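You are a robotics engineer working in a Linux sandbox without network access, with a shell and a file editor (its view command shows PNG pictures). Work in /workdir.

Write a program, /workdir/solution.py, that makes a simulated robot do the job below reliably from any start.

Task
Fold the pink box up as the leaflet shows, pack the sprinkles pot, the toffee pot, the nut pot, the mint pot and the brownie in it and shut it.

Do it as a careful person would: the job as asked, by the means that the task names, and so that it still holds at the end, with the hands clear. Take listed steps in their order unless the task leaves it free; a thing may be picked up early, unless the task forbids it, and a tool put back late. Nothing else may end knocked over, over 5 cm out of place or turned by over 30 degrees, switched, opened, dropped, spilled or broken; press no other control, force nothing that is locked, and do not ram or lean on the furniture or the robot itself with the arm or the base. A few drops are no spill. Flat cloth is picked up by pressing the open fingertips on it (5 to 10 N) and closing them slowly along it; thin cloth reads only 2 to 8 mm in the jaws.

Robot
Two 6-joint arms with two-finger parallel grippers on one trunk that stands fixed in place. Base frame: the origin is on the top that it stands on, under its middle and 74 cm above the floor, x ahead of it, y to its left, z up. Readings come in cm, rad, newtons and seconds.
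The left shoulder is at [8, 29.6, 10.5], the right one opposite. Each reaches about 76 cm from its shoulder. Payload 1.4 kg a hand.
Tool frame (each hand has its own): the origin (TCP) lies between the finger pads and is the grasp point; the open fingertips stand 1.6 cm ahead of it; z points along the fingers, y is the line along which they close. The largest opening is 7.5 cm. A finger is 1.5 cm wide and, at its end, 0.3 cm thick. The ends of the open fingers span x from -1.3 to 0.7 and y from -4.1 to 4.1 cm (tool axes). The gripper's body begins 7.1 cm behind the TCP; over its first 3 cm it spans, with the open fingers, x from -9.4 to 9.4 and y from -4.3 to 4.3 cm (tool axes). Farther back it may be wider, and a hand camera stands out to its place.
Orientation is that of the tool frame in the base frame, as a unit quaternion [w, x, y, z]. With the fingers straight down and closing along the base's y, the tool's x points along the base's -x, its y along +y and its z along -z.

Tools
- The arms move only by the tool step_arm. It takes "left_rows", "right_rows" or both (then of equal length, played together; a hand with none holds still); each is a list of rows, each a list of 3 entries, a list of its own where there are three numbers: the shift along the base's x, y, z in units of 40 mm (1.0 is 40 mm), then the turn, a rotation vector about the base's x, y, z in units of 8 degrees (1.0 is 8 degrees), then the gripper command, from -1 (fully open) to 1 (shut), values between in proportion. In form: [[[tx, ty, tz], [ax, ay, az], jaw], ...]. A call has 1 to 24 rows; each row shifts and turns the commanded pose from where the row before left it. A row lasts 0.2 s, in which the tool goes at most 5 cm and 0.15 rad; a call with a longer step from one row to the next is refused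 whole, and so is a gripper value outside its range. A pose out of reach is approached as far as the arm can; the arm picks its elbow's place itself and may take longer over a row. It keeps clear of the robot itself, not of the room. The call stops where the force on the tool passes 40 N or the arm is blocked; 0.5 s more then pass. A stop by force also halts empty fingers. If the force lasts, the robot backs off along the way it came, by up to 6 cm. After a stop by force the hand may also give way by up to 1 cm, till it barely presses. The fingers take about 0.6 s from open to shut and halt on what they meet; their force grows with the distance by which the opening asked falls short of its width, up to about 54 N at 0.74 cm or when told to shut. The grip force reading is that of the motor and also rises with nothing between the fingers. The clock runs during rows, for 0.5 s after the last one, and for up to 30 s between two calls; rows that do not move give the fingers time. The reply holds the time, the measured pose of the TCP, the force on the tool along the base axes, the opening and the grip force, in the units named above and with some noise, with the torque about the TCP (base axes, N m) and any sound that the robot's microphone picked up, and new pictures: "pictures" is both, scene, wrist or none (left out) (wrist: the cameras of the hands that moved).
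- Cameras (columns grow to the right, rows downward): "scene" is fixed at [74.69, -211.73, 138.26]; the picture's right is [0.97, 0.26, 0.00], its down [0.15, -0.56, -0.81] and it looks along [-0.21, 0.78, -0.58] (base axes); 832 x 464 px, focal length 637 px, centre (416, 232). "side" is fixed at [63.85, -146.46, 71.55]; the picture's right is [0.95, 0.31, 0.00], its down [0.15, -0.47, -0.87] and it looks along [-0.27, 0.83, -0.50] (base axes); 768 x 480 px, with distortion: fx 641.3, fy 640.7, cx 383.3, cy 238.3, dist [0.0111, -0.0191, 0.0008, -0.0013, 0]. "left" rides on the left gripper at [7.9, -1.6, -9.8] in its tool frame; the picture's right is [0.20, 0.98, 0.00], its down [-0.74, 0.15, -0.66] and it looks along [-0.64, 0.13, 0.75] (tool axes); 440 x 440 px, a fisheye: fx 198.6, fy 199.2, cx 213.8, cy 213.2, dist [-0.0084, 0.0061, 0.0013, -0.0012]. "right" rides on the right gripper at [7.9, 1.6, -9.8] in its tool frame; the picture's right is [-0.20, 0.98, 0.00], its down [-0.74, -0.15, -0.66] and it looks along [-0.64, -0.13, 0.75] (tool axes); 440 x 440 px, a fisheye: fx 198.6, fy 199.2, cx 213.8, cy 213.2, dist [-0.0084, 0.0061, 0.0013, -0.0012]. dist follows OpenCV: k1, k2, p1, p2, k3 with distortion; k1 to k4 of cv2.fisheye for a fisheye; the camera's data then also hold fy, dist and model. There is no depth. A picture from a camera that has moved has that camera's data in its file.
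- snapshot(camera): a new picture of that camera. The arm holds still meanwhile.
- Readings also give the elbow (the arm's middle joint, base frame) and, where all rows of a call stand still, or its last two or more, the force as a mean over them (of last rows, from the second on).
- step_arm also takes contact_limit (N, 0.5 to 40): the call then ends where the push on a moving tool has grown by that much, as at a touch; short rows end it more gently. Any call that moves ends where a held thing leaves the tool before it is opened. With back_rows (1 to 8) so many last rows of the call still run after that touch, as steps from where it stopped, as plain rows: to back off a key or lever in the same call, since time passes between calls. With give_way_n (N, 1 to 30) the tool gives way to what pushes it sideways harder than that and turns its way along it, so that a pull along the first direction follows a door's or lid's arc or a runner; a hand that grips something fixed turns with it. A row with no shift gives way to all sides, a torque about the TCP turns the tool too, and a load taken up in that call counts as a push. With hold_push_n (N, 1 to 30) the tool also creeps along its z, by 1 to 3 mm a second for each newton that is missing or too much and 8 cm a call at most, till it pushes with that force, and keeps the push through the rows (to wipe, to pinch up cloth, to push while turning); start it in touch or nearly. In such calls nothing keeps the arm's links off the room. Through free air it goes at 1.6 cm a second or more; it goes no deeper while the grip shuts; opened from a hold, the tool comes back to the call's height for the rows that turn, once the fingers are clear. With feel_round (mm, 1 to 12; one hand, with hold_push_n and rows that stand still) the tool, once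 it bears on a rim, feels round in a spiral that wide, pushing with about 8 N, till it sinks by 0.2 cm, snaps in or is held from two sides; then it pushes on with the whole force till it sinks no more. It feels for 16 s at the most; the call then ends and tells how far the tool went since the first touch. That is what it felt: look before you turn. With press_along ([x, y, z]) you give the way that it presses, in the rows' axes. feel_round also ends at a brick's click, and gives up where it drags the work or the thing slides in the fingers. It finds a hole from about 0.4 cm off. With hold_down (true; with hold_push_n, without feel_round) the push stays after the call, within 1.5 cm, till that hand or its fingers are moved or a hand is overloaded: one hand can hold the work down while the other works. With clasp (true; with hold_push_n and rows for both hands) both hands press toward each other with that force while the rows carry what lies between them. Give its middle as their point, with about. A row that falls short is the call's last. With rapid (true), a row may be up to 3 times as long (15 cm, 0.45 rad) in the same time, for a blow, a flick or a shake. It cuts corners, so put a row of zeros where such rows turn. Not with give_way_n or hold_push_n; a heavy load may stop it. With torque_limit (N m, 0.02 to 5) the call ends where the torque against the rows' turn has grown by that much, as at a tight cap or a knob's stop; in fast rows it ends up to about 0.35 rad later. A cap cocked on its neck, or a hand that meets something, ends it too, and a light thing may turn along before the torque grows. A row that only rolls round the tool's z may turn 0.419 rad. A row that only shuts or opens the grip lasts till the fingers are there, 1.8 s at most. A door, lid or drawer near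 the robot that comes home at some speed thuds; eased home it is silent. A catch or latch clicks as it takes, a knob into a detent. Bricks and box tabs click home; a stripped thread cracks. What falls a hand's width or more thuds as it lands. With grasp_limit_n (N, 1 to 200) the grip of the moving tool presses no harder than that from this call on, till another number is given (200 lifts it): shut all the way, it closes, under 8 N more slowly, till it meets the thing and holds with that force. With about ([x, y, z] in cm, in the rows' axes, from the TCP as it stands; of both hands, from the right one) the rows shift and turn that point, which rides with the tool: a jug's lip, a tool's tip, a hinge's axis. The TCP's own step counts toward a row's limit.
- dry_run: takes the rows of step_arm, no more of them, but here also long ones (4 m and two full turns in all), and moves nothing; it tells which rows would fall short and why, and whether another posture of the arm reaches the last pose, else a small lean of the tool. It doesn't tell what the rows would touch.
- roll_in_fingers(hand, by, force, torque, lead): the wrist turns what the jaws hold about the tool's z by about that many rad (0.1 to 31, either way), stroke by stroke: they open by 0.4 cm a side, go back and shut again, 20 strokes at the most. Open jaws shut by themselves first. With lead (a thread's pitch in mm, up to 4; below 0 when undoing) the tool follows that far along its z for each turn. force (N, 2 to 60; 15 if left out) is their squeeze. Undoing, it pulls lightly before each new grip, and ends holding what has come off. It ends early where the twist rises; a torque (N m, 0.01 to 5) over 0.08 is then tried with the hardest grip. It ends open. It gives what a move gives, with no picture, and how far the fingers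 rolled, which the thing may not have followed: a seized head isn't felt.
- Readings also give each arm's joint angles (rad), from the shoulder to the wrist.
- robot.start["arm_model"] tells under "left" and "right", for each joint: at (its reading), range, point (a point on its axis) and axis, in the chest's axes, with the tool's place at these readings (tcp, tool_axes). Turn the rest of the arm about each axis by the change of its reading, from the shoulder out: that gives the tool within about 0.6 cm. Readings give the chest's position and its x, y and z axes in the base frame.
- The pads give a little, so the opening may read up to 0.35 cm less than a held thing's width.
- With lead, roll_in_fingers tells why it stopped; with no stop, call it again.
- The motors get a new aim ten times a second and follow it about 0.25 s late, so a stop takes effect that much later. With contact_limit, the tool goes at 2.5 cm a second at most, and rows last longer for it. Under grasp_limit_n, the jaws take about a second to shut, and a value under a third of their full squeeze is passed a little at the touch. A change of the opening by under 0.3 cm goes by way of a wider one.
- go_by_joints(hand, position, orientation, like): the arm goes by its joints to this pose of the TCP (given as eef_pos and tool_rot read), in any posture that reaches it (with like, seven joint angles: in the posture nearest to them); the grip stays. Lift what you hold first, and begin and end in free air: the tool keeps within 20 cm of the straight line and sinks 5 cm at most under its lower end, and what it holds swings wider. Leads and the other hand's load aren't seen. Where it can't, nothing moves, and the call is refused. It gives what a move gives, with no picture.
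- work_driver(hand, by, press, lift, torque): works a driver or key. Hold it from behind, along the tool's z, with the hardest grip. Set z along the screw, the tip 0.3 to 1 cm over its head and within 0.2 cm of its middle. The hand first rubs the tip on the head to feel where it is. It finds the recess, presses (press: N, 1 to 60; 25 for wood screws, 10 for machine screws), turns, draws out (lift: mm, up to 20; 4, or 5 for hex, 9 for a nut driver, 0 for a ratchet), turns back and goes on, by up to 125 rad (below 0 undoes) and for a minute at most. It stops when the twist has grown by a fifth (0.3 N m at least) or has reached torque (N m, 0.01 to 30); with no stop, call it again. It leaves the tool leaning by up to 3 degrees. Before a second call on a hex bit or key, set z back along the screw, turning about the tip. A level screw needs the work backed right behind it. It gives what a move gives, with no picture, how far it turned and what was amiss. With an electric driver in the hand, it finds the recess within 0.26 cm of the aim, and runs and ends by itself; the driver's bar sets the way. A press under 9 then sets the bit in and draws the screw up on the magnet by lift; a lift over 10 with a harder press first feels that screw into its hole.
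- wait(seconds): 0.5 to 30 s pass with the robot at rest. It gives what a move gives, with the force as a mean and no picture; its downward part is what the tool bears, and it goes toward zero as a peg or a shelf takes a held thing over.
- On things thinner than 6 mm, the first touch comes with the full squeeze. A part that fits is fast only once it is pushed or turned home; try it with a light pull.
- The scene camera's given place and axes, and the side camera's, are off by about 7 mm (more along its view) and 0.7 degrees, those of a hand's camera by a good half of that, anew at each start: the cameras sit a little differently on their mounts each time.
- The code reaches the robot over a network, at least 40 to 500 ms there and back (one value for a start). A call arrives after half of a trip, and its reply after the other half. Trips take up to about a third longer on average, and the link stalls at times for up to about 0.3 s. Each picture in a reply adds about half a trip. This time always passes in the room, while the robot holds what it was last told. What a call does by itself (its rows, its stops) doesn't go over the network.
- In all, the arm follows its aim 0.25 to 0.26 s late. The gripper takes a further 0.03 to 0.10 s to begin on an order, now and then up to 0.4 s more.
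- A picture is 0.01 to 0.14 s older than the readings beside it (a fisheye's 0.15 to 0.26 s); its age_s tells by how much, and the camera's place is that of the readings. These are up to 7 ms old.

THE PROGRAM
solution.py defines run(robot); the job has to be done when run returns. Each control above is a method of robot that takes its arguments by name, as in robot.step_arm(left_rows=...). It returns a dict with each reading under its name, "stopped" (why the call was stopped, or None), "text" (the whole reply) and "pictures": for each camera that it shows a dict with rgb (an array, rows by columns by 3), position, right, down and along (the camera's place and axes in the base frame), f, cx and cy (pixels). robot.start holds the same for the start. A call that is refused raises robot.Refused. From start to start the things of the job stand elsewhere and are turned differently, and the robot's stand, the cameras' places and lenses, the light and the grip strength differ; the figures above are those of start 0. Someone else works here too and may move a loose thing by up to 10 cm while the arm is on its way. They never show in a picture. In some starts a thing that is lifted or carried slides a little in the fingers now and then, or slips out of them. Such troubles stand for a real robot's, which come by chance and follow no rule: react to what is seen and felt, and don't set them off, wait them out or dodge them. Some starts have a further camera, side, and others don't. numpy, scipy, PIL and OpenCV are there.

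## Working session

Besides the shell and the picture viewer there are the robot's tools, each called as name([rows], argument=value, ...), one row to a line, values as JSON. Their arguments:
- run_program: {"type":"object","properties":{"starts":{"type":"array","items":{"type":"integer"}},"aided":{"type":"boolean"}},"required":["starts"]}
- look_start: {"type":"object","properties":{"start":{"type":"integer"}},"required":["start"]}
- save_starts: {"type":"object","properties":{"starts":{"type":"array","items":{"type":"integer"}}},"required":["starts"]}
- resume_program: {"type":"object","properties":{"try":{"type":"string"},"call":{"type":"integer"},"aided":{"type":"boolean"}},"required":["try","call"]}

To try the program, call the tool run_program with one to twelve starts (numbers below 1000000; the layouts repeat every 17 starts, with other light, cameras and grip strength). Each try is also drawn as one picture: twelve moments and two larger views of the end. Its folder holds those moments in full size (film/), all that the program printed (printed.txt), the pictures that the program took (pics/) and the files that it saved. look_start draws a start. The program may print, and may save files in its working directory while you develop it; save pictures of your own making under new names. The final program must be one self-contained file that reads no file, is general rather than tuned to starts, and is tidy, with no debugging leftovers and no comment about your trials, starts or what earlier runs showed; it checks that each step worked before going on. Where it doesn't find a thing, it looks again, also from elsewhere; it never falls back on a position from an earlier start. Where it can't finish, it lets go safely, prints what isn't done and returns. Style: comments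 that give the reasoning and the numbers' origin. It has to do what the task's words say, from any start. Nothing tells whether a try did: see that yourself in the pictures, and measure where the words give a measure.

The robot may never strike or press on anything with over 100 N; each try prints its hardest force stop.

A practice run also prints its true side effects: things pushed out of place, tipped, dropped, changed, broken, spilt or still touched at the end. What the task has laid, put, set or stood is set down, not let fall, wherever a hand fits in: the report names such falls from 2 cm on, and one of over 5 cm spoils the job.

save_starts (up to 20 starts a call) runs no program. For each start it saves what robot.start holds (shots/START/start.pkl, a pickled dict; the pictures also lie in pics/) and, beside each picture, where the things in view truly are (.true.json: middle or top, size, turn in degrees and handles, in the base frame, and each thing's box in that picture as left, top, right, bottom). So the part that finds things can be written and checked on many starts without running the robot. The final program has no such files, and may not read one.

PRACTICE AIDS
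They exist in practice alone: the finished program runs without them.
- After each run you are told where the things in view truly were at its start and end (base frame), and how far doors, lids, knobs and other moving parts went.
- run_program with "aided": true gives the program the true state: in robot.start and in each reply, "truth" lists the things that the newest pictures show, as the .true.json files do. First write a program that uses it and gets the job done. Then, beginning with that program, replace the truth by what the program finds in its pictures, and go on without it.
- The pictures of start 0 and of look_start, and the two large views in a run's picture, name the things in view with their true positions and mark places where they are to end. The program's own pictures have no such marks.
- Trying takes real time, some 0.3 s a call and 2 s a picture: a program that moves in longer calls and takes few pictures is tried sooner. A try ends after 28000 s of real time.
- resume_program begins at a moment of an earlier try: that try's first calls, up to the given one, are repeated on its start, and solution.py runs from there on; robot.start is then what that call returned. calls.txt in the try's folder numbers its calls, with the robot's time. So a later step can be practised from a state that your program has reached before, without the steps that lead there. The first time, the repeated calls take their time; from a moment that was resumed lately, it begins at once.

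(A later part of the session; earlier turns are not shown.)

```bash
cd /workdir && cat src/00_head.py src/10_vision.py
```

```text
import math

import cv2
import numpy as np
from scipy.spatial import cKDTree
from scipy.spatial.transform import Rotation

X, Y, Z = np.eye(3)


class GiveUp(Exception):
    """A step cannot be done; the text says which."""


class Stopped(Exception):
    """A move has not got to its end."""


def unit(v):
    v = np.asarray(v, float)
    return v / np.linalg.norm(v)


def exp(v):
    """Rotation matrix of a rotation vector in radians."""
    return cv2.Rodrigues(np.asarray(v, float))[0]


def log(R):
    return Rotation.from_matrix(R).as_rotvec()


def rot(axis, degrees):
    return exp(unit(axis) * math.radians(degrees))


def frame(z, x):
    """Tool axes with the fingers along z and the camera as near to x as can be."""
    z = unit(z)
    x = unit(x - z * (x @ z))
    return np.stack([x, np.cross(z, x), z], 1)


def heading(degrees):
    return np.array([math.cos(math.radians(degrees)), math.sin(math.radians(degrees)), 0.0])


def bearing(v):
    return math.degrees(math.atan2(v[1], v[0]))


def wrap(degrees, period=360):
    return (degrees + period / 2) % period - period / 2


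# ---------------------------------------------------------------- the arm's geometry
# Lengths and ranges are those of robot.start["arm_model"] for the right arm.
# The left arm is its mirror image and is worked in a mirrored world.
SHOULDER = np.array([6.0, -30.0, 10.5])
UPPER_ARM, FOREARM, FOREARM_BEND, WRIST_LINK = 26.4, 25.224, 0.2402, 7.4
WRIST_TO_TCP = np.array([4.4, 0.0, 16.62])
JOINT_LOW = np.array([-2.583, -1.536, FOREARM_BEND + 0.2, -1.536, 0.035, -2.059])
JOINT_HIGH = np.array([3.019, 2.059, 3.054, 1.536, 3.107, 2.059])


def joints(p, R):
    """Joint angles for a tool pose, with each joint's axis and a point on it."""
    wrist = p - R @ WRIST_TO_TCP
    w = wrist - SHOULDER
    q1 = math.atan2(w[1], w[0])
    out, side = np.array([math.cos(q1), math.sin(q1), 0]), np.array([-math.sin(q1), math.cos(q1), 0])
    z = R[:, 2]
    pitch = math.atan2(z @ out, z[2]) % (2 * math.pi)
    link = math.sin(pitch) * out + math.cos(pitch) * Z
    u, v = (w - WRIST_LINK * link) @ out - 2, (w - WRIST_LINK * link)[2]
    cos_elbow = (u * u + v * v - UPPER_ARM ** 2 - FOREARM ** 2) / (2 * UPPER_ARM * FOREARM)
    elbow = math.acos(min(1, max(-1, cos_elbow)))
    q2 = math.atan2(u, v) - math.atan2(FOREARM * math.sin(elbow), UPPER_ARM + FOREARM * math.cos(elbow))
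    q3 = elbow + FOREARM_BEND
    x0 = math.cos(pitch) * out - math.sin(pitch) * Z
    y0 = np.cross(z, x0)
    q = np.array([q1, q2, q3, pitch - q2 - q3, math.acos(min(1, max(-1, z @ side))),
                  math.atan2(R[:, 0] @ y0, R[:, 0] @ x0)])
    p2 = SHOULDER + 2 * out
    p3 = p2 + UPPER_ARM * (math.sin(q2) * out + math.cos(q2) * Z)
    return q, np.array([Z, side, side, side, x0, z]), np.array([SHOULDER, p2, p3, wrist - WRIST_LINK * link, wrist, wrist])


def forward(q):
    """The tool pose for these joint angles."""
    out, side = heading(math.degrees(q[0])), heading(math.degrees(q[0]) + 90)
    def along(angle): return math.sin(angle) * out + math.cos(angle) * Z
    pitch = q[1] + q[2] + q[3]
    wrist = SHOULDER + 2 * out + UPPER_ARM * along(q[1]) + FOREARM * along(q[1] + q[2] - FOREARM_BEND) + WRIST_LINK * along(pitch)
    z = math.sin(q[4]) * along(pitch) + math.cos(q[4]) * side
    R = exp(q[5] * z) @ frame(z, along(pitch + math.pi / 2))
    return wrist + R @ WRIST_TO_TCP, R


def outward(p):
    """The level direction from the shoulder to this point."""
    return unit((p - SHOULDER) * [1, 1, 0])


def foot_room(p, R):
    """How far the hand's camera is from the axis of the arm's first joint."""
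    return math.hypot(*(p + R @ [7.9, 1.6, -9.8] - SHOULDER)[:2])


def margin(p, R):
    """How far (rad) the nearest joint is from its stop, or the hand's camera from the arm's own foot (15 cm count as 1)."""
    q = joints(p, R)[0]
    return min((q - JOINT_LOW).min(), (JOINT_HIGH - q).min(), (foot_room(p, R) - 9.5) / 15)


def spheres(p, R):
    """Balls (middle, radius) that cover the arm: upper arm, forearm, wrist link, wrist motor, hand, rail, camera, fingers."""
    _, axes, at = joints(p, R); wrist = at[4]
    rods = ((at[1], at[2], 3.8), (at[2], at[3], 3.8), (at[3], wrist - 4 * axes[4], 3.5), (wrist, wrist - 6 * axes[4], 3.5), (wrist, wrist + 8 * R[:, 2], 4),
            (p + R @ [-8, 0, -8.6], p + R @ [2, 0, -8.6], 3), (p + R @ [0, 0, -12], p + R @ [9, 1.6, -11], 2.5), (p + R @ [-2, 0, -7], p, 2.5))
    return np.array([(*(a + (b - a) * t), r) for a, b, r in rods for t in np.linspace(0, 1, 2 + int(np.linalg.norm(b - a) / 3))])


def within_reach(p, R):
    """This pose, or the one next to it that the joints' stops allow."""
    q = joints(p, R)[0]; allowed = np.clip(q, JOINT_LOW + 0.03, JOINT_HIGH - 0.03)
    return (p, R) if (q == allowed).all() else forward(allowed)


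def steps_to(a, b, cm, degrees):
    """Even steps from one pose (place, axes, gap) to another, none longer than given."""
    r = log(b[1] @ a[1].T); n = max(1, math.ceil(max(np.linalg.norm(b[0] - a[0]) / cm, math.degrees(np.linalg.norm(r)) / degrees) - 1e-6))
    return [(a[0] + (b[0] - a[0]) * t, exp(r * t) @ a[1], a[2] + (b[2] - a[2]) * t) for t in np.arange(1, n + 1) / n]


# N cm per rad, measured by pressing a fingertip on the table.
STIFFNESS = np.array([200.0, 300, 350, 18, 17, 8]) * 100


def loaded(p, R, force, point):
    """The pose to ask for, so that the soft joints stand at (p, R) while the tool presses with this force at this point."""
    _, axes, at = joints(p, R)
    give = np.cross(axes, point - at) @ force / STIFFNESS
    for j in range(5, -1, -1):
        H = exp(give[j] * axes[j])
        p, R = at[j] + H @ (p - at[j]), H @ R
    return p, R
# ---------------------------------------------------------------- cameras
class Camera:
    """A picture with its lens; R (columns: right, down, along) and p place it."""
    def __init__(s, pic):
        s.rgb = pic['rgb']; s.pic = pic
        s.p = np.array(pic['position'], float)
        u, _, vt = np.linalg.svd(np.stack([pic['right'], pic['down'], pic['along']], 1).astype(float))
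        s.R = u @ vt
        s.f = np.array([pic['f'], pic.get('fy', pic['f'])]); s.c = np.array([pic['cx'], pic['cy']])
        s.model = pic.get('model'); s.k = pic.get('dist')
    def lens(s, Q):
        x, y, z = Q[..., 0], Q[..., 1], Q[..., 2]
        if s.model == 'fisheye':
            r = np.hypot(x, y) + 1e-9; t = np.arctan2(r, z); k = s.k; t2 = np.minimum(t * t, 2.0)
            g = t * (1 + t2 * (k[0] + t2 * (k[1] + t2 * (k[2] + t2 * k[3])))) / r
            a, b = x * g, y * g
        else:
            z = np.maximum(z, 1e-3); a, b = x / z, y / z
            if s.model == 'radial':
                k1, k2, p1, p2, k3 = s.k; r2 = np.minimum(a * a + b * b, 1.5); g = 1 + r2 * (k1 + r2 * (k2 + r2 * k3))
                a, b = a * g + 2 * p1 * a * b + p2 * (r2 + 2 * a * a), b * g + p1 * (r2 + 2 * b * b) + 2 * p2 * a * b
        return np.stack([a, b], -1) * s.f + s.c
    def project(s, P): return s.lens((np.asarray(P, float) - s.p) @ s.R)
    def local_rays(s, uv):
        want = (np.asarray(uv, float) - s.c) / s.f; ab = want.copy()
        for _ in range(6):
            if s.model == 'fisheye':
                t = np.linalg.norm(ab, axis=-1, keepdims=True) + 1e-9
                Q = np.concatenate([ab / t * np.sin(t), np.cos(t)], -1)
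            else:
                Q = np.concatenate([ab, np.ones_like(ab[..., :1])], -1)
            ab += want - (s.lens(Q) - s.c) / s.f
        return Q / np.linalg.norm(Q, axis=-1, keepdims=True)
    def rays(s, uv): return s.local_rays(uv) @ s.R.T
    def on_plane(s, uv, z):
        d = s.rays(uv); return s.p + d * ((z - s.p[2]) / d[..., 2:3])
def sample(img, uv):
    uv = np.asarray(uv, np.float32); sh = uv.shape[:-1]; uv = uv.reshape(-1, 2)
    n = len(uv); pad = -n % 256
    m = np.vstack([uv, np.zeros((pad, 2), np.float32)]).reshape(-1, 256, 2)
    out = cv2.remap(img, m[..., 0], m[..., 1], cv2.INTER_LINEAR, borderMode=cv2.BORDER_REPLICATE)
    return out.reshape(n + pad, -1)[:n].reshape(sh + img.shape[2:])
# ---------------------------------------------------------------- the blank
# Box frame: origin on the table under the middle of the base, +y toward the lid, z up.
CARD = 0.3
def make_panels():
    """name -> (parent, point on the crease, direction from the crease to the free edge, outline)."""
    def both(half): return half + [(-x, y) for x, y in half[::-1]]
    P = {'base': (None, None, None, both([(8.65, -9.15), (8.65, 9.15)])),
         'front': ('base', (0, -9.15), (0, -1), both([(8.65, -14.27), (8.65, -9.15)])),
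         'top': ('front', (0, -14.27), (0, -1), both([(8.3, -14.94), (8.35, -14.27)])),
         'inner': ('top', (0, -14.94), (0, -1), both([(3.05, -19.8), (3.1, -20.1), (6.3, -20.1), (6.35, -19.8), (8.05, -19.8), (8.3, -14.94)])),
         'back': ('base', (0, 9.15), (0, 1), both([(8.65, 9.15), (8.65, 14.28)])),
         'lid': ('back', (0, 14.28), (0, 1), both([(8.25, 14.28), (8.25, 31.6)])),
         'flap': ('lid', (0, 31.6), (0, 1), both([(7.75, 31.6), (7.0, 35.8)]))}
    for s, n in ((-1, 'L'), (1, 'R')):
        def m(points): return [(s * x, y) for x, y in points]
        P['side' + n] = ('base', (s * 8.65, 0), (s, 0), m([(8.65, -8.8), (13.8, -8.8), (13.8, 8.8), (8.65, 8.8)]))
        for e, w in ((-1, 'earF'), (1, 'earB')):
            P[w + n] = ('side' + n, (0, e * 8.8), (0, e), m([(9.05, e * 8.8), (13.6, e * 8.8), (13.6, e * 12.75), (12.65, e * 14.72), (9.05, e * 14.72)]))
        P['wing' + n] = ('lid', (s * 8.25, 0), (s, 0), m([(8.25, 14.85), (9.0, 15.0), (10.0, 15.65), (10.8, 16.5), (11.8, 18.0), (12.6, 19.6), (12.6, 29.3), (8.25, 31.0)]))
    return P
PANELS = make_panels()
NAMES = list(PANELS)
CREASES = NAMES[1:]
SLOTS = [[(s * 2.92, -8.73), (s * 6.53, -8.73), (s * 6.53, -8.28), (s * 2.92, -8.28)] for s in (-1, 1)]
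GRID, CORNER = 20, np.array([-15.0, -21.0])
def make_map():
    ids = np.full((58 * GRID, 30 * GRID), -1, np.int16)
    for i, poly in [(i, PANELS[n][3]) for i, n in enumerate(NAMES)] + [(-1, q) for q in SLOTS]:
        cv2.fillPoly(ids, [np.round((np.array(poly) - CORNER) * GRID).astype(np.int32)], i)
    return ids
ID_MAP = make_map()
def panel_at(xy):
    ij = np.round(np.clip((np.asarray(xy) - CORNER) * GRID, 0, np.array(ID_MAP.shape[::-1]) - 1)).astype(int)
    return ID_MAP[ij[..., 1], ij[..., 0]]
def make_edges(step=0.45):
    """Points along every outline: panel, place, outward normal, kind (0 cut, 1 crease, 2 slit)."""
    out = []
    for i, poly, hole in [(i, PANELS[n][3], False) for i, n in enumerate(NAMES)] + [(0, q, True) for q in SLOTS]:
        poly = np.array(poly, float); nxt = np.roll(poly, -1, 0)
        turn = np.sign(np.sum(poly[:, 0] * nxt[:, 1] - poly[:, 1] * nxt[:, 0])) * (-1 if hole else 1)
        for a, b in zip(poly, nxt):
            L = np.linalg.norm(b - a)
            if L < 0.4: continue
            n = turn * np.array([b[1] - a[1], a[0] - b[0]]) / L; k = max(1, int(L / step))
            for t in (np.arange(k) + 0.5) / k:
                q = a + (b - a) * t; j = panel_at(q + 0.1 * n)
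                if j >= 0:
                    if PANELS[NAMES[j]][0] == NAMES[i] and 'top' not in (NAMES[i], NAMES[j]): out.append([i, *q, *n, 1])
                else: out.append([i, *q, *n, 0])
    out = np.array(out)
    return out[:, 0].astype(int), out[:, 1:3], out[:, 3:5], out[:, 5].astype(int)
E_PANEL, E_XY, E_NORMAL, E_KIND = make_edges()
FACE_XY = np.mgrid[-14:15:1.0, -20:36:1.0].reshape(2, -1).T + 0.01
FACE_XY = FACE_XY[panel_at(FACE_XY) >= 0]
def card_points(angles, names=NAMES):
    """Points along the card's edges and all over its faces, in the box frame."""
    Rs, ts = placements(angles); k = np.r_[E_PANEL, panel_at(FACE_XY)]
    P = np.einsum('nij,nj->ni', Rs[k], np.column_stack([np.vstack([E_XY, FACE_XY]), np.full(len(k), CARD / 2)])) + ts[k]
    return P[np.isin(k, [NAMES.index(n) for n in names])]
def axis_of(name):
    _, at, out, _ = PANELS[name]
    return np.array([*at, CARD / 2]), np.array([out[1], -out[0], 0.0])
def placements(angles):
    """Rotation and shift of each panel (flat place -> box frame) for these crease angles in degrees."""
    Rs, ts = [np.eye(3)], [np.zeros(3)]
    for name in NAMES[1:]:
        k = NAMES.index(PANELS[name][0]); at, ax = axis_of(name); H = rot(ax, angles.get(name, 0.0))
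        Rs.append(Rs[k] @ H); ts.append(Rs[k] @ (at - H @ at) + ts[k])
    return np.array(Rs), np.array(ts)
def first_hit(Rs, ts, eye, d):
    """Distance along the rays d to the nearest card face, and its panel (-1: none)."""
    o = np.einsum('kji,kj->ki', Rs, eye - ts); dl = np.einsum('kji,nj->kni', Rs, d)
    dz = np.where(np.abs(dl[..., 2]) < 1e-6, 1e-6, dl[..., 2]); best = np.full(dz.shape, np.inf)
    for face in (0.0, CARD / 2, CARD):
        t = (face - o[:, 2:3]) / dz
        hit = (t > 0) & (panel_at(o[:, None, :2] + t[..., None] * dl[..., :2]) == np.arange(len(Rs))[:, None])
        best = np.where(hit, np.minimum(best, t), best)
    t = best.min(0)
    return t, np.where(np.isfinite(t), best.argmin(0), -1)
def descendants(name):
    out = [name]
    for n in NAMES:
        if PANELS[n][0] in out: out.append(n)
    return [NAMES.index(n) for n in out]
class View(Camera):
    def __init__(s, pic):
        super().__init__(pic)
        im = s.rgb.astype(np.float32); h, w = im.shape[:2]
        s.light = cv2.GaussianBlur(im.mean(2), (0, 0), 0.7)
        s.pink = cv2.GaussianBlur(im[..., 0] + im[..., 2] - 2 * im[..., 1], (0, 0), 0.8)
        # Colour ratios do not change with the light's strength.
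        r, g, b = np.moveaxis(np.log(cv2.GaussianBlur(im, (0, 0), 1.2) + 6), 2, 0)
        s.rose, s.yellow = r + b - 2 * g, r + g - 2 * b
        s.open = np.zeros((h, w), np.uint8)
        if s.model == 'fisheye': cv2.circle(s.open, tuple(np.round(s.c).astype(int)), 214, 1, -1)
        else: s.open[:] = 1
        s.open[:2] = s.open[-2:] = 0; s.open[:, :2] = s.open[:, -2:] = 0
        s.open = s.open.astype(np.float32)
    def block(s, polygons):
        for poly in polygons: cv2.fillPoly(s.open, [np.round(poly).astype(np.int32)], 0)
def edge_points(view, R, p, angles):
    """The model's edges as the camera (R, p in the box frame) would see them."""
    Rs, ts = placements(angles); Rk, tk = Rs[E_PANEL], ts[E_PANEL]
    eye = np.einsum('nji,nj->ni', Rk, p - tk); above = eye[:, 2] > CARD / 2
    # Where a cut along the flutes shows, the pink ends at the far face of the card; a cut across them is not pink.
    facing = (np.sum((eye[:, :2] - E_XY) * E_NORMAL, 1) > 0) & (E_KIND == 0) & (np.abs(E_NORMAL[:, 0]) < 0.7)
    flat = np.column_stack([E_XY, np.where(above ^ facing, CARD, 0.0)])
    P = np.einsum('nij,nj->ni', Rk, flat) + tk
    along = np.einsum('nij,nj->ni', Rk[:, :, :2], E_NORMAL[:, ::-1] * [-1, 1])
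    mid = np.einsum('nij,nj->ni', Rk, np.column_stack([E_XY - 0.3 * E_NORMAL, np.full(len(P), CARD / 2)])) + tk
    uv = view.lens((P - p) @ R); tang = view.lens((P + 0.1 * along - p) @ R) - uv
    size = np.linalg.norm(tang, axis=1) + 1e-9
    n = tang[:, ::-1] * [-1, 1] / size[:, None]
    n *= np.where(np.sum(n * (view.lens((mid - p) @ R) - uv), 1) > 0, -1, 1)[:, None]
    dist = np.linalg.norm(P - p, axis=1)
    seen = (sample(view.open, uv) > 0.99) & (((P - p) @ R)[:, 2] > 0.2 * dist) & (size > 0.12)
    k = np.flatnonzero(seen)
    near, who = first_hit(Rs, ts, p, view.local_rays(uv[k] - 1.0 * n[k]) @ R.T)
    far, behind = first_hit(Rs, ts, p, view.local_rays(uv[k] + 1.5 * n[k]) @ R.T)
    ok = (who == E_PANEL[k]) & ((E_KIND[k] == 1) | (far > dist[k] + 0.2))
    k, behind = k[ok], behind[ok]
    return dict(k=k, P=P[k], uv=uv[k], n=n[k], behind=behind, Rs=Rs, ts=ts, dist=dist[k])
def search(view, e, reach, fine):
    """Offset along each normal to the best edge in the picture, and its weight."""
    step = 0.5 if reach < 6 else 1.0; s = np.arange(-reach - 3, reach + 3 + 1e-6, step); m = int(round(3 / step))
    uv = e['uv'][:, None] + s[None, :, None] * e['n'][:, None]
    pink, light, free = sample(view.pink, uv), sample(view.light, uv), sample(view.open, uv)
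    def at(a, d): d = int(round(d / step)); return a[:, m + d:a.shape[1] - m + d]
    free = np.minimum(at(free, -2), at(free, 2)) > 0.99
    inside = at(light, -2) + 8
    kind = E_KIND[e['k']]; cut = (kind == 0) & (e['behind'] < 0)
    score = np.zeros_like(inside)
    score[cut] = ((at(pink, -1) - at(pink, 1)) / np.maximum(at(pink, -3), 15) * (at(pink, -2) / inside > 0.18) * (at(pink, 3) < 0.7 * at(pink, -3)))[cut] / 0.5
    if fine:
        both = (at(pink, -2) / inside > 0.18) & (at(pink, 2) / (at(light, 2) + 8) > 0.18)
        crease = kind == 1; over = (kind == 0) & ~cut
        score[crease] = ((at(light, -3) + at(light, 3) - 2 * at(light, 0)) / inside * both)[crease] / 0.12
        score[over] = (np.abs(at(light, -1) - at(light, 1)) / inside * both)[over] / 0.08
    score *= free; off = s[m:len(s) - m]
    i = np.argmax(np.minimum(score, 1.5) * (1 - 0.3 * (off / reach) ** 2) + 0.01 * score, 1); row = np.arange(len(i))
    i = np.clip(i, 1, len(off) - 2)
    for _ in range(3): i = np.clip(i + (score[row, i + 1] > score[row, i]) - (score[row, i - 1] > score[row, i]), 1, len(off) - 2)
    a, b, c = score[row, i - 1], score[row, i], score[row, i + 1]
    good = (b > 0.4) & (b >= a) & (b >= c)
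    return off[i] + step * 0.5 * (a - c) / np.minimum(a - 2 * b + c, -1e-6) * good, np.where(good, np.minimum(b, 1), 0) * np.where(cut, 1, 0.6)
def fit_card(view, R, p, cov, angles, reaches):
    """Camera pose in the box frame and crease angles that lay the model on the picture; cov is their spread beforehand."""
    angles = dict(angles); names = CREASES; x = np.zeros(6 + len(names)); prior = np.linalg.inv(cov)
    for reach in reaches:
        e = edge_points(view, R, p, angles)
        if len(e['k']) < 8: return None
        d, w = search(view, e, reach, reach < 6)
        Q = (e['P'] - p) @ R
        G = np.stack([np.sum((view.lens(Q + 0.01 * a) - e['uv']) * e['n'], 1) / 0.01 for a in np.eye(3)], 1) @ R.T
        cols = [np.cross(G, e['P'] - p), -G]
        for n in names:
            k = NAMES.index(n); at, ax = axis_of(n)
            move = np.cross(e['Rs'][k] @ ax, e['P'] - e['Rs'][k] @ at - e['ts'][k])
            cols.append((np.sum(G * move, 1) * np.isin(E_PANEL[e['k']], descendants(n)))[:, None])
        J = np.hstack(cols); dx = np.zeros(len(x)); noise = max(reach / 8, 0.5)
        for wide in (6, 3, 2, 1.5, 1.2, 1.2):
            W = w / (1 + ((d - J @ dx) / (noise * wide)) ** 2) ** 2 / (2 * noise) ** 2
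            A = J.T @ (J * W[:, None]) + prior
            dx = np.linalg.solve(A, J.T @ (W * d) - prior @ x)
        x += dx; R = exp(dx[:3]) @ R; p = p + dx[3:6]
        for n, a in zip(names, dx[6:]): angles[n] = angles.get(n, 0.0) + math.degrees(a)
    res = d - J @ dx; hit = (w > 0) & (np.abs(res) < 1.2)
    # An outline against the table nearly always shows; a crease or an edge against other card often does not.
    plain = (E_KIND[e['k']] == 0) & (e['behind'] < 0)
    score = np.where(plain, np.where(hit, 1.0, -1.0), np.where(hit, 0.6, -0.25)).sum()
    return dict(R=R, p=p, angles=angles, e=e, res=res, hit=hit, plain=plain, score=score, cov=np.linalg.inv(A), x=x)
def hand_outline(opening, view, tool_R, tool_p, grow=0.45):
    """Picture polygons that the hand itself covers."""
    out = []
    def px(P): return view.project(np.array(P, float) @ tool_R.T + tool_p)
    for s in (-1, 1):
        h = opening / 2; pts = []
        for z, x0, x1, t in ((1.6 + grow, -1.3, 0.7, 0.3), (-1, -2.8, 1.0, 1.2), (-4, -5, 1.4, 2.2), (-7, -6, 1.8, 3.2)):
            pts += [(x, s * y, z) for x in (x0 - grow, x1 + grow) for y in (h - grow, h + t + grow)]
        out.append(cv2.convexHull(px(pts).astype(np.float32))[:, 0])
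    out.append(np.array([(110, 285), (335, 275), (335, 350), (300, 440), (170, 440), (110, 345)]) - [214, 213] + view.c)
    return out
APEX = np.array([0.6, 0.15, 1.6])
def find_apex(view, guess):
    """The topmost point of the dark finger near this pixel, or None if the ground behind it is dark too."""
    k = 4; us, vs = np.meshgrid(np.arange(-22, 22, 1 / k), np.arange(-18, 26, 1 / k))
    patch = sample(view.light, np.stack([us, vs], -1) + guess)
    dark = np.percentile(patch[-10 * k:], 12); bright = np.percentile(patch[:8 * k], 40)
    if bright < 1.7 * dark + 10: return None
    n, label, stats, _ = cv2.connectedComponentsWithStats((patch < 0.6 * dark + 0.4 * bright).astype(np.uint8))
    if n < 2: return None
    rows, cols = np.nonzero(label == 1 + np.argmax(stats[1:, 4]))
    top = rows < rows.min() + 2 * k
    if rows.min() == 0 or np.ptp(cols[top]) > 7 * k or np.ptp(cols[rows < rows.min() + 8 * k]) > 13 * k: return None
    return guess + [us[0, 0] + cols[top].mean() / k, vs[0, 0] + rows.min() / k]
```

```bash
cd /workdir && cat src/20_hand.py
```

```text
# ---------------------------------------------------------------- one hand
TIP = 1.6
MIRROR = np.diag([1.0, -1.0, 1.0])
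# State of the calibration: 6 joint offsets, 3 sags, camera mount (3 turns, 3 shifts), box x, y, yaw, its creases.
JOINTS, SAG, TURN, SHIFT, BOX, FOLDS = slice(0, 6), slice(6, 9), slice(9, 12), slice(12, 15), slice(15, 18), slice(18, None)
STATE = 18 + len(CREASES)


# The hand's outermost points in tool axes: open fingertips, body, camera.
HULL = np.array([(x, y, z) for y in (-4.3, 4.3) for x, z in ((0, 1.7), (-9.4, -7.1), (-4, -7.1), (2, -7.1))] + [(10, y, -9) for y in (-1, 4)])
BODY = HULL[HULL[:, 2] < 0]
# More points on the hand, about 4 cm apart: between the fingers, on the body and round the wrist.
SKIN = np.vstack([HULL, [(x, y, z) for y in (-4.3, 0, 4.3) for x, z in ((0, 1.7), (-4, -3), (1, -3), (-9.4, -7.1), (-6, -7.1), (2, -7.1), (-9.4, -10))],
                  [(6, 1.6, -9)], [(x, y, z) for x in (-8.4, -4.4, -0.4) for y in (-4, 0, 4) for z in (-13, -16.6, -20)]])


def off_hand(P, p, R):
    """How far points are from the hand's body, wrist, camera and shut fingers."""
    q = (P - p) @ R; d = TIP - q[:, 2]
    blocks = (((-3.7, 0, -8.5), (5.7, 4.3, 1.7)), ((-4.4, 0, -15), (4, 4, 5)), ((8.5, 1.6, -10.5), (1.5, 1.5, 1.5)))
    fingers = np.max([0.84 * (-q[:, 0] - 0.7 - 0.65 * d), q[:, 0] - 1.4, np.abs(q[:, 1]) - 0.5 - 0.2 * d, -d, d - 8.7], 0)
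    return np.min([fingers] + [(np.abs(q - middle) - half).max(1) for middle, half in blocks], 0)


def lowest(p, R):
    return p[2] + (HULL @ R[2]).min()


def table(s, n):
    """A point so far along the table's edge, and away from it, from the robot's middle."""
    return np.array([s + n, n - s, 0]) / math.sqrt(2)


def hover(p, R, over):
    """This pose raised till the hand is so high over the table; tilted outward where the wrist's stop calls for it."""
    tried = []
    for tilt in range(0, 64, 4):
        Q = rot(np.cross(outward(p), Z), tilt) @ R
        q = p + Z * max(0, over - lowest(p, Q)); tried.append((margin(q, Q) - 0.001 * tilt, q, Q))
        if margin(q, Q) > 0.05: return q, Q
    return max(tried, key=lambda t: t[0])[1:]


def mirrored(name):
    return name[:-1] + {'L': 'R', 'R': 'L'}.get(name[-1], name[-1])


class Hand:
    """Moves one arm in true coordinates, and learns from the box how these differ from the readings."""
    def __init__(s, robot, name):
        s.robot, s.name = robot, name
        s.M = MIRROR if name == 'left' else np.eye(3)
        s.x = np.zeros(STATE); s.x[SAG] = np.radians([0.14, 0.27, 0.55])
        s.P = np.diag(np.r_[np.radians([1.0, 2, 2, 2.5, 2.5, 3]), np.radians([0.06, 0.12, 0.3]), np.radians([0.5] * 3), [0.4] * 3, 2, 2, 0.1, [0.002] * len(CREASES)] ** 2)
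        s.read(robot.start); s.sync(); s.gap = s.opening; s.clicks = 0; s.adrift = False
        # The leaflet's foot, its axes and half its width; until it is seen, all the room that it may take.
        s.leaflet = s.M @ table(35, 15), s.M @ rot(Z, -45), 30

    def read(s, reply):
        s.reply = reply; w, *v = reply[s.name + '_tool_rot']
        s.read_p = s.M @ np.array(reply[s.name + '_eef_pos'], float)
        s.read_R = s.M @ Rotation.from_quat([*v, w]).as_matrix() @ s.M
        s.force = s.M @ np.array(reply[s.name + '_wrist_force'], float)
        s.opening, s.squeeze = reply[s.name + '_opening'], reply[s.name + '_grip_force']; s.body = spheres(*s.pose())

    def picture(s, pic):
        if s.name == 'right': return pic
        pic = dict(pic, rgb=np.ascontiguousarray(pic['rgb'][:, ::-1]), cx=pic['rgb'].shape[1] - 1 - pic['cx'])
        for key, sign in (('position', 1), ('right', -1), ('down', 1), ('along', 1)): pic[key] = sign * MIRROR @ pic[key]
        if pic.get('model') == 'radial': pic['dist'] = np.array(pic['dist']) * [1, 1, 1, -1, 1]
        return pic

    @staticmethod
    def levers(p, R):
        _, axes, at = joints(p, R)
        masses = ((1.2, (at[1] + at[2]) / 2, 1), (1.0, (at[2] + at[3]) / 2, 2), (0.6, at[4], 3), (0.9, p - 12 * R[:, 2], 3))
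        out = np.cross(axes[1], Z)
        return axes, at, np.array([sum(0.0981 * m * ((c - at[j]) @ out) for m, c, last in masses if j <= last) for j in (1, 2, 3)])

    def bent(s, p, R, sign):
        """Reading -> truth (sign 1), truth -> reading (sign -1)."""
        axes, at, torque = s.levers(p, R); d = s.x[JOINTS].copy(); d[1:4] += s.x[SAG] * torque
        for j in range(5, -1, -1):
            H = exp(sign * d[j] * axes[j]); p, R = at[j] + H @ (p - at[j]), H @ R
        return p, R

    def pose(s): return s.bent(s.read_p, s.read_R, 1)

    def sync(s):
        s.cmd = s.read_p, s.read_R; s.bias = np.zeros(6); s.adrift = True

    def anchor(s):
        """Rows go on from the robot's last aim, which is known only roughly after a stop. A move by joints names it outright."""
        x, y, z, w = Rotation.from_matrix(s.M @ s.cmd[1] @ s.M).as_quat().tolist()
        try:
            s.read(s.robot.go_by_joints(hand=s.name, position=(s.M @ s.cmd[0]).tolist(), orientation=[w, x, y, z], like=s.reply[s.name + '_joint angles']))
        except s.robot.Refused as e:
            print('REFUSED', e); return
        s.adrift = False; SHOW(s)

    def off_leaflet(s, P):
        """How far points are from the leaflet, which is 27 cm high and leans back by 27 degrees."""
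        foot, axes, half = s.leaflet; along, back, up = np.moveaxis((P - foot) @ axes, -1, 0)
        return np.max([np.abs(along) - half, up - 27, 0.45 * up - 0.89 * back], 0)

    def off_other(s, p, R):
        """How far this arm, at this pose, is from the other arm as it stands, and its links from the leaflet, which they may pass closer."""
        a, b = spheres(p, R), s.other.body; links = a[a[:, 3] > 3]
        arms = np.linalg.norm(a[:, None, :3] - b[:, :3] @ MIRROR, axis=2) - a[:, 3:] - b[:, 3]
        return min(arms.min(), (s.off_leaflet(links[:, :3]) - links[:, 3]).min() + 2)

    def aim(s): return s.bent(*s.cmd, 1)

    def move(s, way, speed=3.0, turn=7.0, rest=0, picture=False, trimmed=False, may_stop=False, **options):
        """Through the poses (place, axes, gap; None: as before) at cm and degrees a row. Returns why it stopped."""
        last, steps = (*s.aim(), s.gap), [(*s.cmd, s.gap)]; asked = []
        if way and not trimmed: s.bias = np.zeros(6)
        for p, R, g in way:
            pose = last[0] if p is None else p + s.bias[:3], last[1] if R is None else exp(s.bias[3:]) @ R, last[2] if g is None else g
            # The robot refuses a row of over 5 cm or 8.6 degrees, and ends the call at one out of reach.
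            for q, Q, gap in steps_to(last, pose, speed, turn):
                steps += steps_to(steps[-1], (*within_reach(*s.bent(q, Q, -1)), gap), 4.9, 8.5); asked.append((*s.bent(q, Q, -1), gap))
            last = pose
        steps = steps[1:] + steps[-1:] * rest
        CHECK(s, asked)
        while steps:
            part, steps, rows = steps[:24], steps[24:], []
            for p, R, g in part:
                turned = log(s.M @ R @ s.cmd[1].T @ s.M)
                # The jaws make a change of under 0.3 cm by way of a wider opening, which would let go.
                if abs(g - s.gap) < 0.33 and 0 < g < 7.4: g = s.gap
                rows.append([(s.M @ (p - s.cmd[0]) / 4).tolist(), (np.degrees(turned) / 8).tolist(), float(np.clip(1 - g / 3.75, -1, 1))])
                s.cmd, s.gap = (p, R), g
            s.read(s.robot.step_arm(**{s.name + '_rows': rows}, pictures='wrist' if picture and not steps else 'none', **options))
            s.clicks += s.reply['text'].count('click')
            why = s.reply['stopped'] or ('out of reach' if 'out of reach' in s.reply['text'] else None)
            if why:
                s.sync(); break
        if way or why: SHOW(s)
        if why and not may_stop: raise Stopped(why)
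        return why

    def go(s, p=None, R=None, gap=None, **options): return s.move([(p, R, gap)], **options)

    def grip(s, limit):
        """Shut the jaws, and wait till they bear on something: under a low limit they close slowly."""
        s.press([(None, None, 0)], rest=2, grasp_limit_n=limit)
        for _ in range(5):
            if s.squeeze > 0.5 * min(limit, 50): break
            s.move([], rest=2, may_stop=True)

    def note_lag(s):
        q, Q = s.pose(); a, A = s.aim(); s.bias = np.r_[a - q, log(A @ Q.T)]

    def trim(s, p, R, **options):
        """In free air: take out what the joints' friction left of the way."""
        s.note_lag()
        return s.go(p, R, rest=1, trimmed=True, **options)

    def press(s, way, **options):
        """A move against card that is not gripped: the robot may take its sliding for a lost load, and stop."""
        bias = s.bias
        for pose in way:
            for last in (False, False, True):
                s.bias = bias; why = s.go(*pose, trimmed=True, may_stop=not last, **options)
                if not why: break
                if 'left the tool' not in why: raise Stopped(why)

    def track(s, way, most=26.0, **options):
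        """Push something that gives: each step asks for as much more as the soft arm fell short at the last one."""
        for pose in way:
            s.note_lag(); s.press([pose], **{'speed': 2.0, 'turn': 8.0, **options}); TIPS(s, pose)
            if np.linalg.norm(s.force) > most: raise Stopped('the card does not give')

    def settle(s, p, R, gap=None, within=0.13, **options):
        why = s.go(p, R, gap, **options)
        for _ in range(3):
            if why or np.linalg.norm(s.pose()[0] - p) < within: break
            why = s.trim(p, R)
        return why

    def descend(s, p, R, heights, gap=None):
        """Down to this pose in stages. The joints' friction then acts one way only, and each stage makes up for the last one's error."""
        s.go(*hover(p + heights[0] * Z, R, -9), gap, speed=2)
        for z in heights[1:]: s.note_lag(); s.go(*hover(p + z * Z, R, -9), speed=1.5, trimmed=True)

    def travel(s, p, R, gap=None, over=9.0, clear=3.0, again=2, **options):
        """Up, across by the joints (which keeps them off their stops), and down to this pose."""
        card = s.card(); card = card[card[:, 2] > 1.5]
        def high(q, Q):
            """Also so far clear over any card within 4 cm of the hand."""
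            q, Q = hover(q, Q, over); P = q + SKIN @ Q.T
            lack = (card[:, 2] + clear - P[:, 2:]) * (np.linalg.norm(P[:, None, :2] - card[:, :2], axis=2) < 4)
            return hover(q, Q, lowest(q, Q) + lack.max(initial=0))
        a, b = high(*s.pose()), high(p, R)
        if s.adrift and not s.go(*a, may_stop=True): s.anchor()
        qa, qb = joints(*a)[0], joints(*b)[0]
        n = max(1, math.ceil(np.abs((qb - qa) * [1.4, 1, 1, 1, 1, 1]).max() / 0.13))
        across = [high(*forward(qa + (qb - qa) * t)) for t in np.arange(1, n + 1) / n]
        across = [(q + outward(q) * max(0, 10.5 - foot_room(q, Q)), Q) for q, Q in across]
        for q, Q in across[:-1]:
            while s.off_leaflet(q + HULL @ Q.T).min() < 4 and foot_room(q, Q) > 12: q -= outward(q)
        why = s.move([(*a, None)] + [(*q, gap) for q in across] + [(p, R, gap)], **{'speed': 4.0, 'turn': 8.0, 'may_stop': True, **options})
        # Where one row fell short, the rest of the way is planned anew from there.
        if why == 'out of reach' and again: s.travel(p, R, gap, over, clear, again - 1, **options)
        elif why: raise Stopped(why)

    def withdraw(s, back, up=0.0, gap=None, **options):
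        """Back along the fingers, and up."""
        p, R = s.pose(); p1 = p - back * R[:, 2]
        return s.move([(*hover(q, R, -9), gap) for q in (p1, p1 + up / 2 * Z, p1 + up * Z)[back == 0:3 if up else 1]], **options)

    def draw_in(s, toward=None):
        """Fold the arm to 25 cm from its shoulder, where it can swing past the leaflet; then swing it to this bearing."""
        turns = [joints(*s.pose())[0][0]] + ([] if toward is None else [math.radians(toward)])
        poses = [forward([b, -0.37, 1.94, 1.07, math.pi / 2, 0]) for b in turns]; over = 9
        def room(p, R): return s.off_leaflet(p + HULL @ R.T).min()
        while room(*hover(*poses[0], over)) < 3: over += 2
        for pose in poses: s.travel(*hover(*pose, over), 7.5, over=over, grasp_limit_n=200)

    # ---- the box frame
    def box(s): return np.array([*s.x[BOX][:2], 0.0]), rot(Z, math.degrees(s.x[BOX][2]))

    def at(s, *q):
        c, B = s.box(); return c + B @ np.array(q, float).ravel()

    def dir(s, *v): return s.box()[1] @ np.array(v, float).ravel()

    def on(s, panel, p, R, box=None, **angles):
        """Where a pose given on the flat blank gets to with this panel, for the box's present or given place."""
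        Rs, ts = placements({**s.angles, **angles}); k = NAMES.index(panel); c, B = box or s.box()
        return c + B @ (Rs[k] @ np.array(p, float) + ts[k]), B @ Rs[k] @ R

    def card(s, names=NAMES, **angles):
        c, B = s.box(); return c + card_points({**s.angles, **angles}, names) @ B.T

    def off_card(s):
        """A function that tells how far points are from the card as it stands now."""
        card = s.card(); tree = cKDTree(card[card[:, 2] > 1].tolist() + [[0, 0, -99]]); return lambda P: tree.query(P)[0] - CARD / 2

    def put(s, box):
        s.x[BOX] = *box[0][:2], math.radians(bearing(box[1][:, 0]))

    @property
    def angles(s): return dict(zip(CREASES, np.degrees(s.x[FOLDS])))

    def expect(s, spread=8.0, **angles):
        """These creases have been bent to about these angles."""
        for name, a in angles.items():
            i = 18 + CREASES.index(name); s.x[i] = math.radians(a)
            s.P[i, :] = s.P[:, i] = 0; s.P[i, i] = math.radians(spread) ** 2

    def hear(s, other):
        """Take over what the other hand knows of the box; in the mirrored world left and right change places."""
        s.x[BOX] = other.x[BOX] * [1, -1, -1] + [0, 0, math.pi]
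        s.P[BOX, :] = s.P[:, BOX] = 0; s.loosen(1.5, 2.5)
        s.leaflet = MIRROR @ other.leaflet[0], MIRROR @ other.leaflet[1], other.leaflet[2]
        s.expect(1.5, **{mirrored(n): a for n, a in other.angles.items()})

    def loosen(s, cm, degrees):
        s.P[BOX, BOX] += np.diag([cm, cm, math.radians(degrees)]) ** 2

    # ---- seeing
    def view(s, fresh=True):
        if fresh: s.move([], rest=1, picture=True)
        pic = s.picture(s.reply['pictures'][s.name]); told = Camera(pic)
        v = View(pic); v.opening = s.opening; v.read_pose = s.read_p, s.read_R
        v.mount = s.read_R.T @ (told.p - s.read_p), s.read_R.T @ told.R
        s.place(v)
        v.block(hand_outline(s.opening, v, v.tool_R, v.tool_p))
        return v

    def place(s, v):
        v.tool_p, v.tool_R = s.bent(*v.read_pose, 1)
        v.p, v.R = v.tool_p + v.tool_R @ (v.mount[0] + s.x[SHIFT]), v.tool_R @ exp(s.x[TURN]) @ v.mount[1]

    def learn_mount(s, views):
        """The fingertips' place in the picture tells how the camera sits on its mount."""
        for side in (-1, 1):
            for _ in range(2):
                found = []
                for v in views:
                    tip = APEX * [1, side, 1] + [0, side * v.opening / 2, 0]
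                    def pixel(x): return v.lens((tip - v.mount[0] - x[SHIFT]) @ exp(x[TURN]) @ v.mount[1])
                    a = find_apex(v, pixel(s.x))
                    if a is not None: found.append(a - pixel(s.x))
            if not found: continue
            H = np.stack([(pixel(s.x + 1e-4 * e) - pixel(s.x)) / 1e-4 for e in np.eye(STATE)], 1)
            K = s.P @ H.T @ np.linalg.inv(H @ s.P @ H.T + 0.7 ** 2 * np.eye(2))
            s.x = s.x + K @ np.median(found, 0); s.P = s.P - K @ H @ s.P

    def fit(s, v):
        """Lay the box on this picture, and learn from it. The box stands on the table and the hand is free."""
        s.place(v); c, B = s.box(); axes, at, torque = s.levers(v.tool_p, v.tool_R)
        H = np.zeros((6, STATE)); H[:, JOINTS] = np.vstack([axes.T, np.cross(axes, v.p - at).T])
        H[:, SAG] = H[:, 1:4] * torque; H[:3, TURN] = H[3:, SHIFT] = v.tool_R
        H[3:5, 15:17] = -np.eye(2); H[:, 17] = -np.r_[Z, np.cross(Z, v.p - c)]
        H = np.vstack([B.T @ H[:3], B.T @ H[3:], np.eye(STATE)[FOLDS]])
        # What the model leaves out acts mostly as play in the wrist.
        play = H[:, 3:6] * math.radians(0.2)
        C = H @ s.P @ H.T + play @ play.T + np.diag([math.radians(0.1) ** 2] * 3 + [0.06 ** 2] * 3 + [math.radians(0.2) ** 2] * len(CREASES))
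        f = fit_card(v, B.T @ v.R, B.T @ (v.p - c), C, s.angles, (30, 22, 14, 8, 5, 3, 2.5))
        if f is None: return None
        K = s.P @ H.T @ np.linalg.inv(C)
        s.x = s.x + K @ f['x']; s.P = s.P - K @ (C - f['cov']) @ K.T; s.P = (s.P + s.P.T) / 2
        return f

    def study(s, views, moved=(1.0, 2.0), **unsure):
        """Fit the views after something has moved. unsure: crease -> angles that it may have, the likeliest first."""
        s.loosen(*moved); x, P = s.x.copy(), s.P.copy()
        def attempt(guess):
            s.x, s.P = x.copy(), P.copy(); s.expect(**guess)
            fits = [s.fit(v) for v in views]
            return sum(f['score'] for f in fits if f), guess, s.x, s.P, fits
        top = attempt({name: guesses[0] for name, guesses in unsure.items()})
        for name, guesses in unsure.items():
            for a in guesses[1:]:
                other = attempt({**top[1], name: a})
                # A guess that merely hides the panel gets no marks against it, and must not win by that.
                i = 18 + CREASES.index(name)
                if other[0] > top[0] + 4 and s.P[i, i] < math.radians(4) ** 2: top = other
        _, _, s.x, s.P, fits = top
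        FIT(s, views, fits, unsure)
        return fits
```

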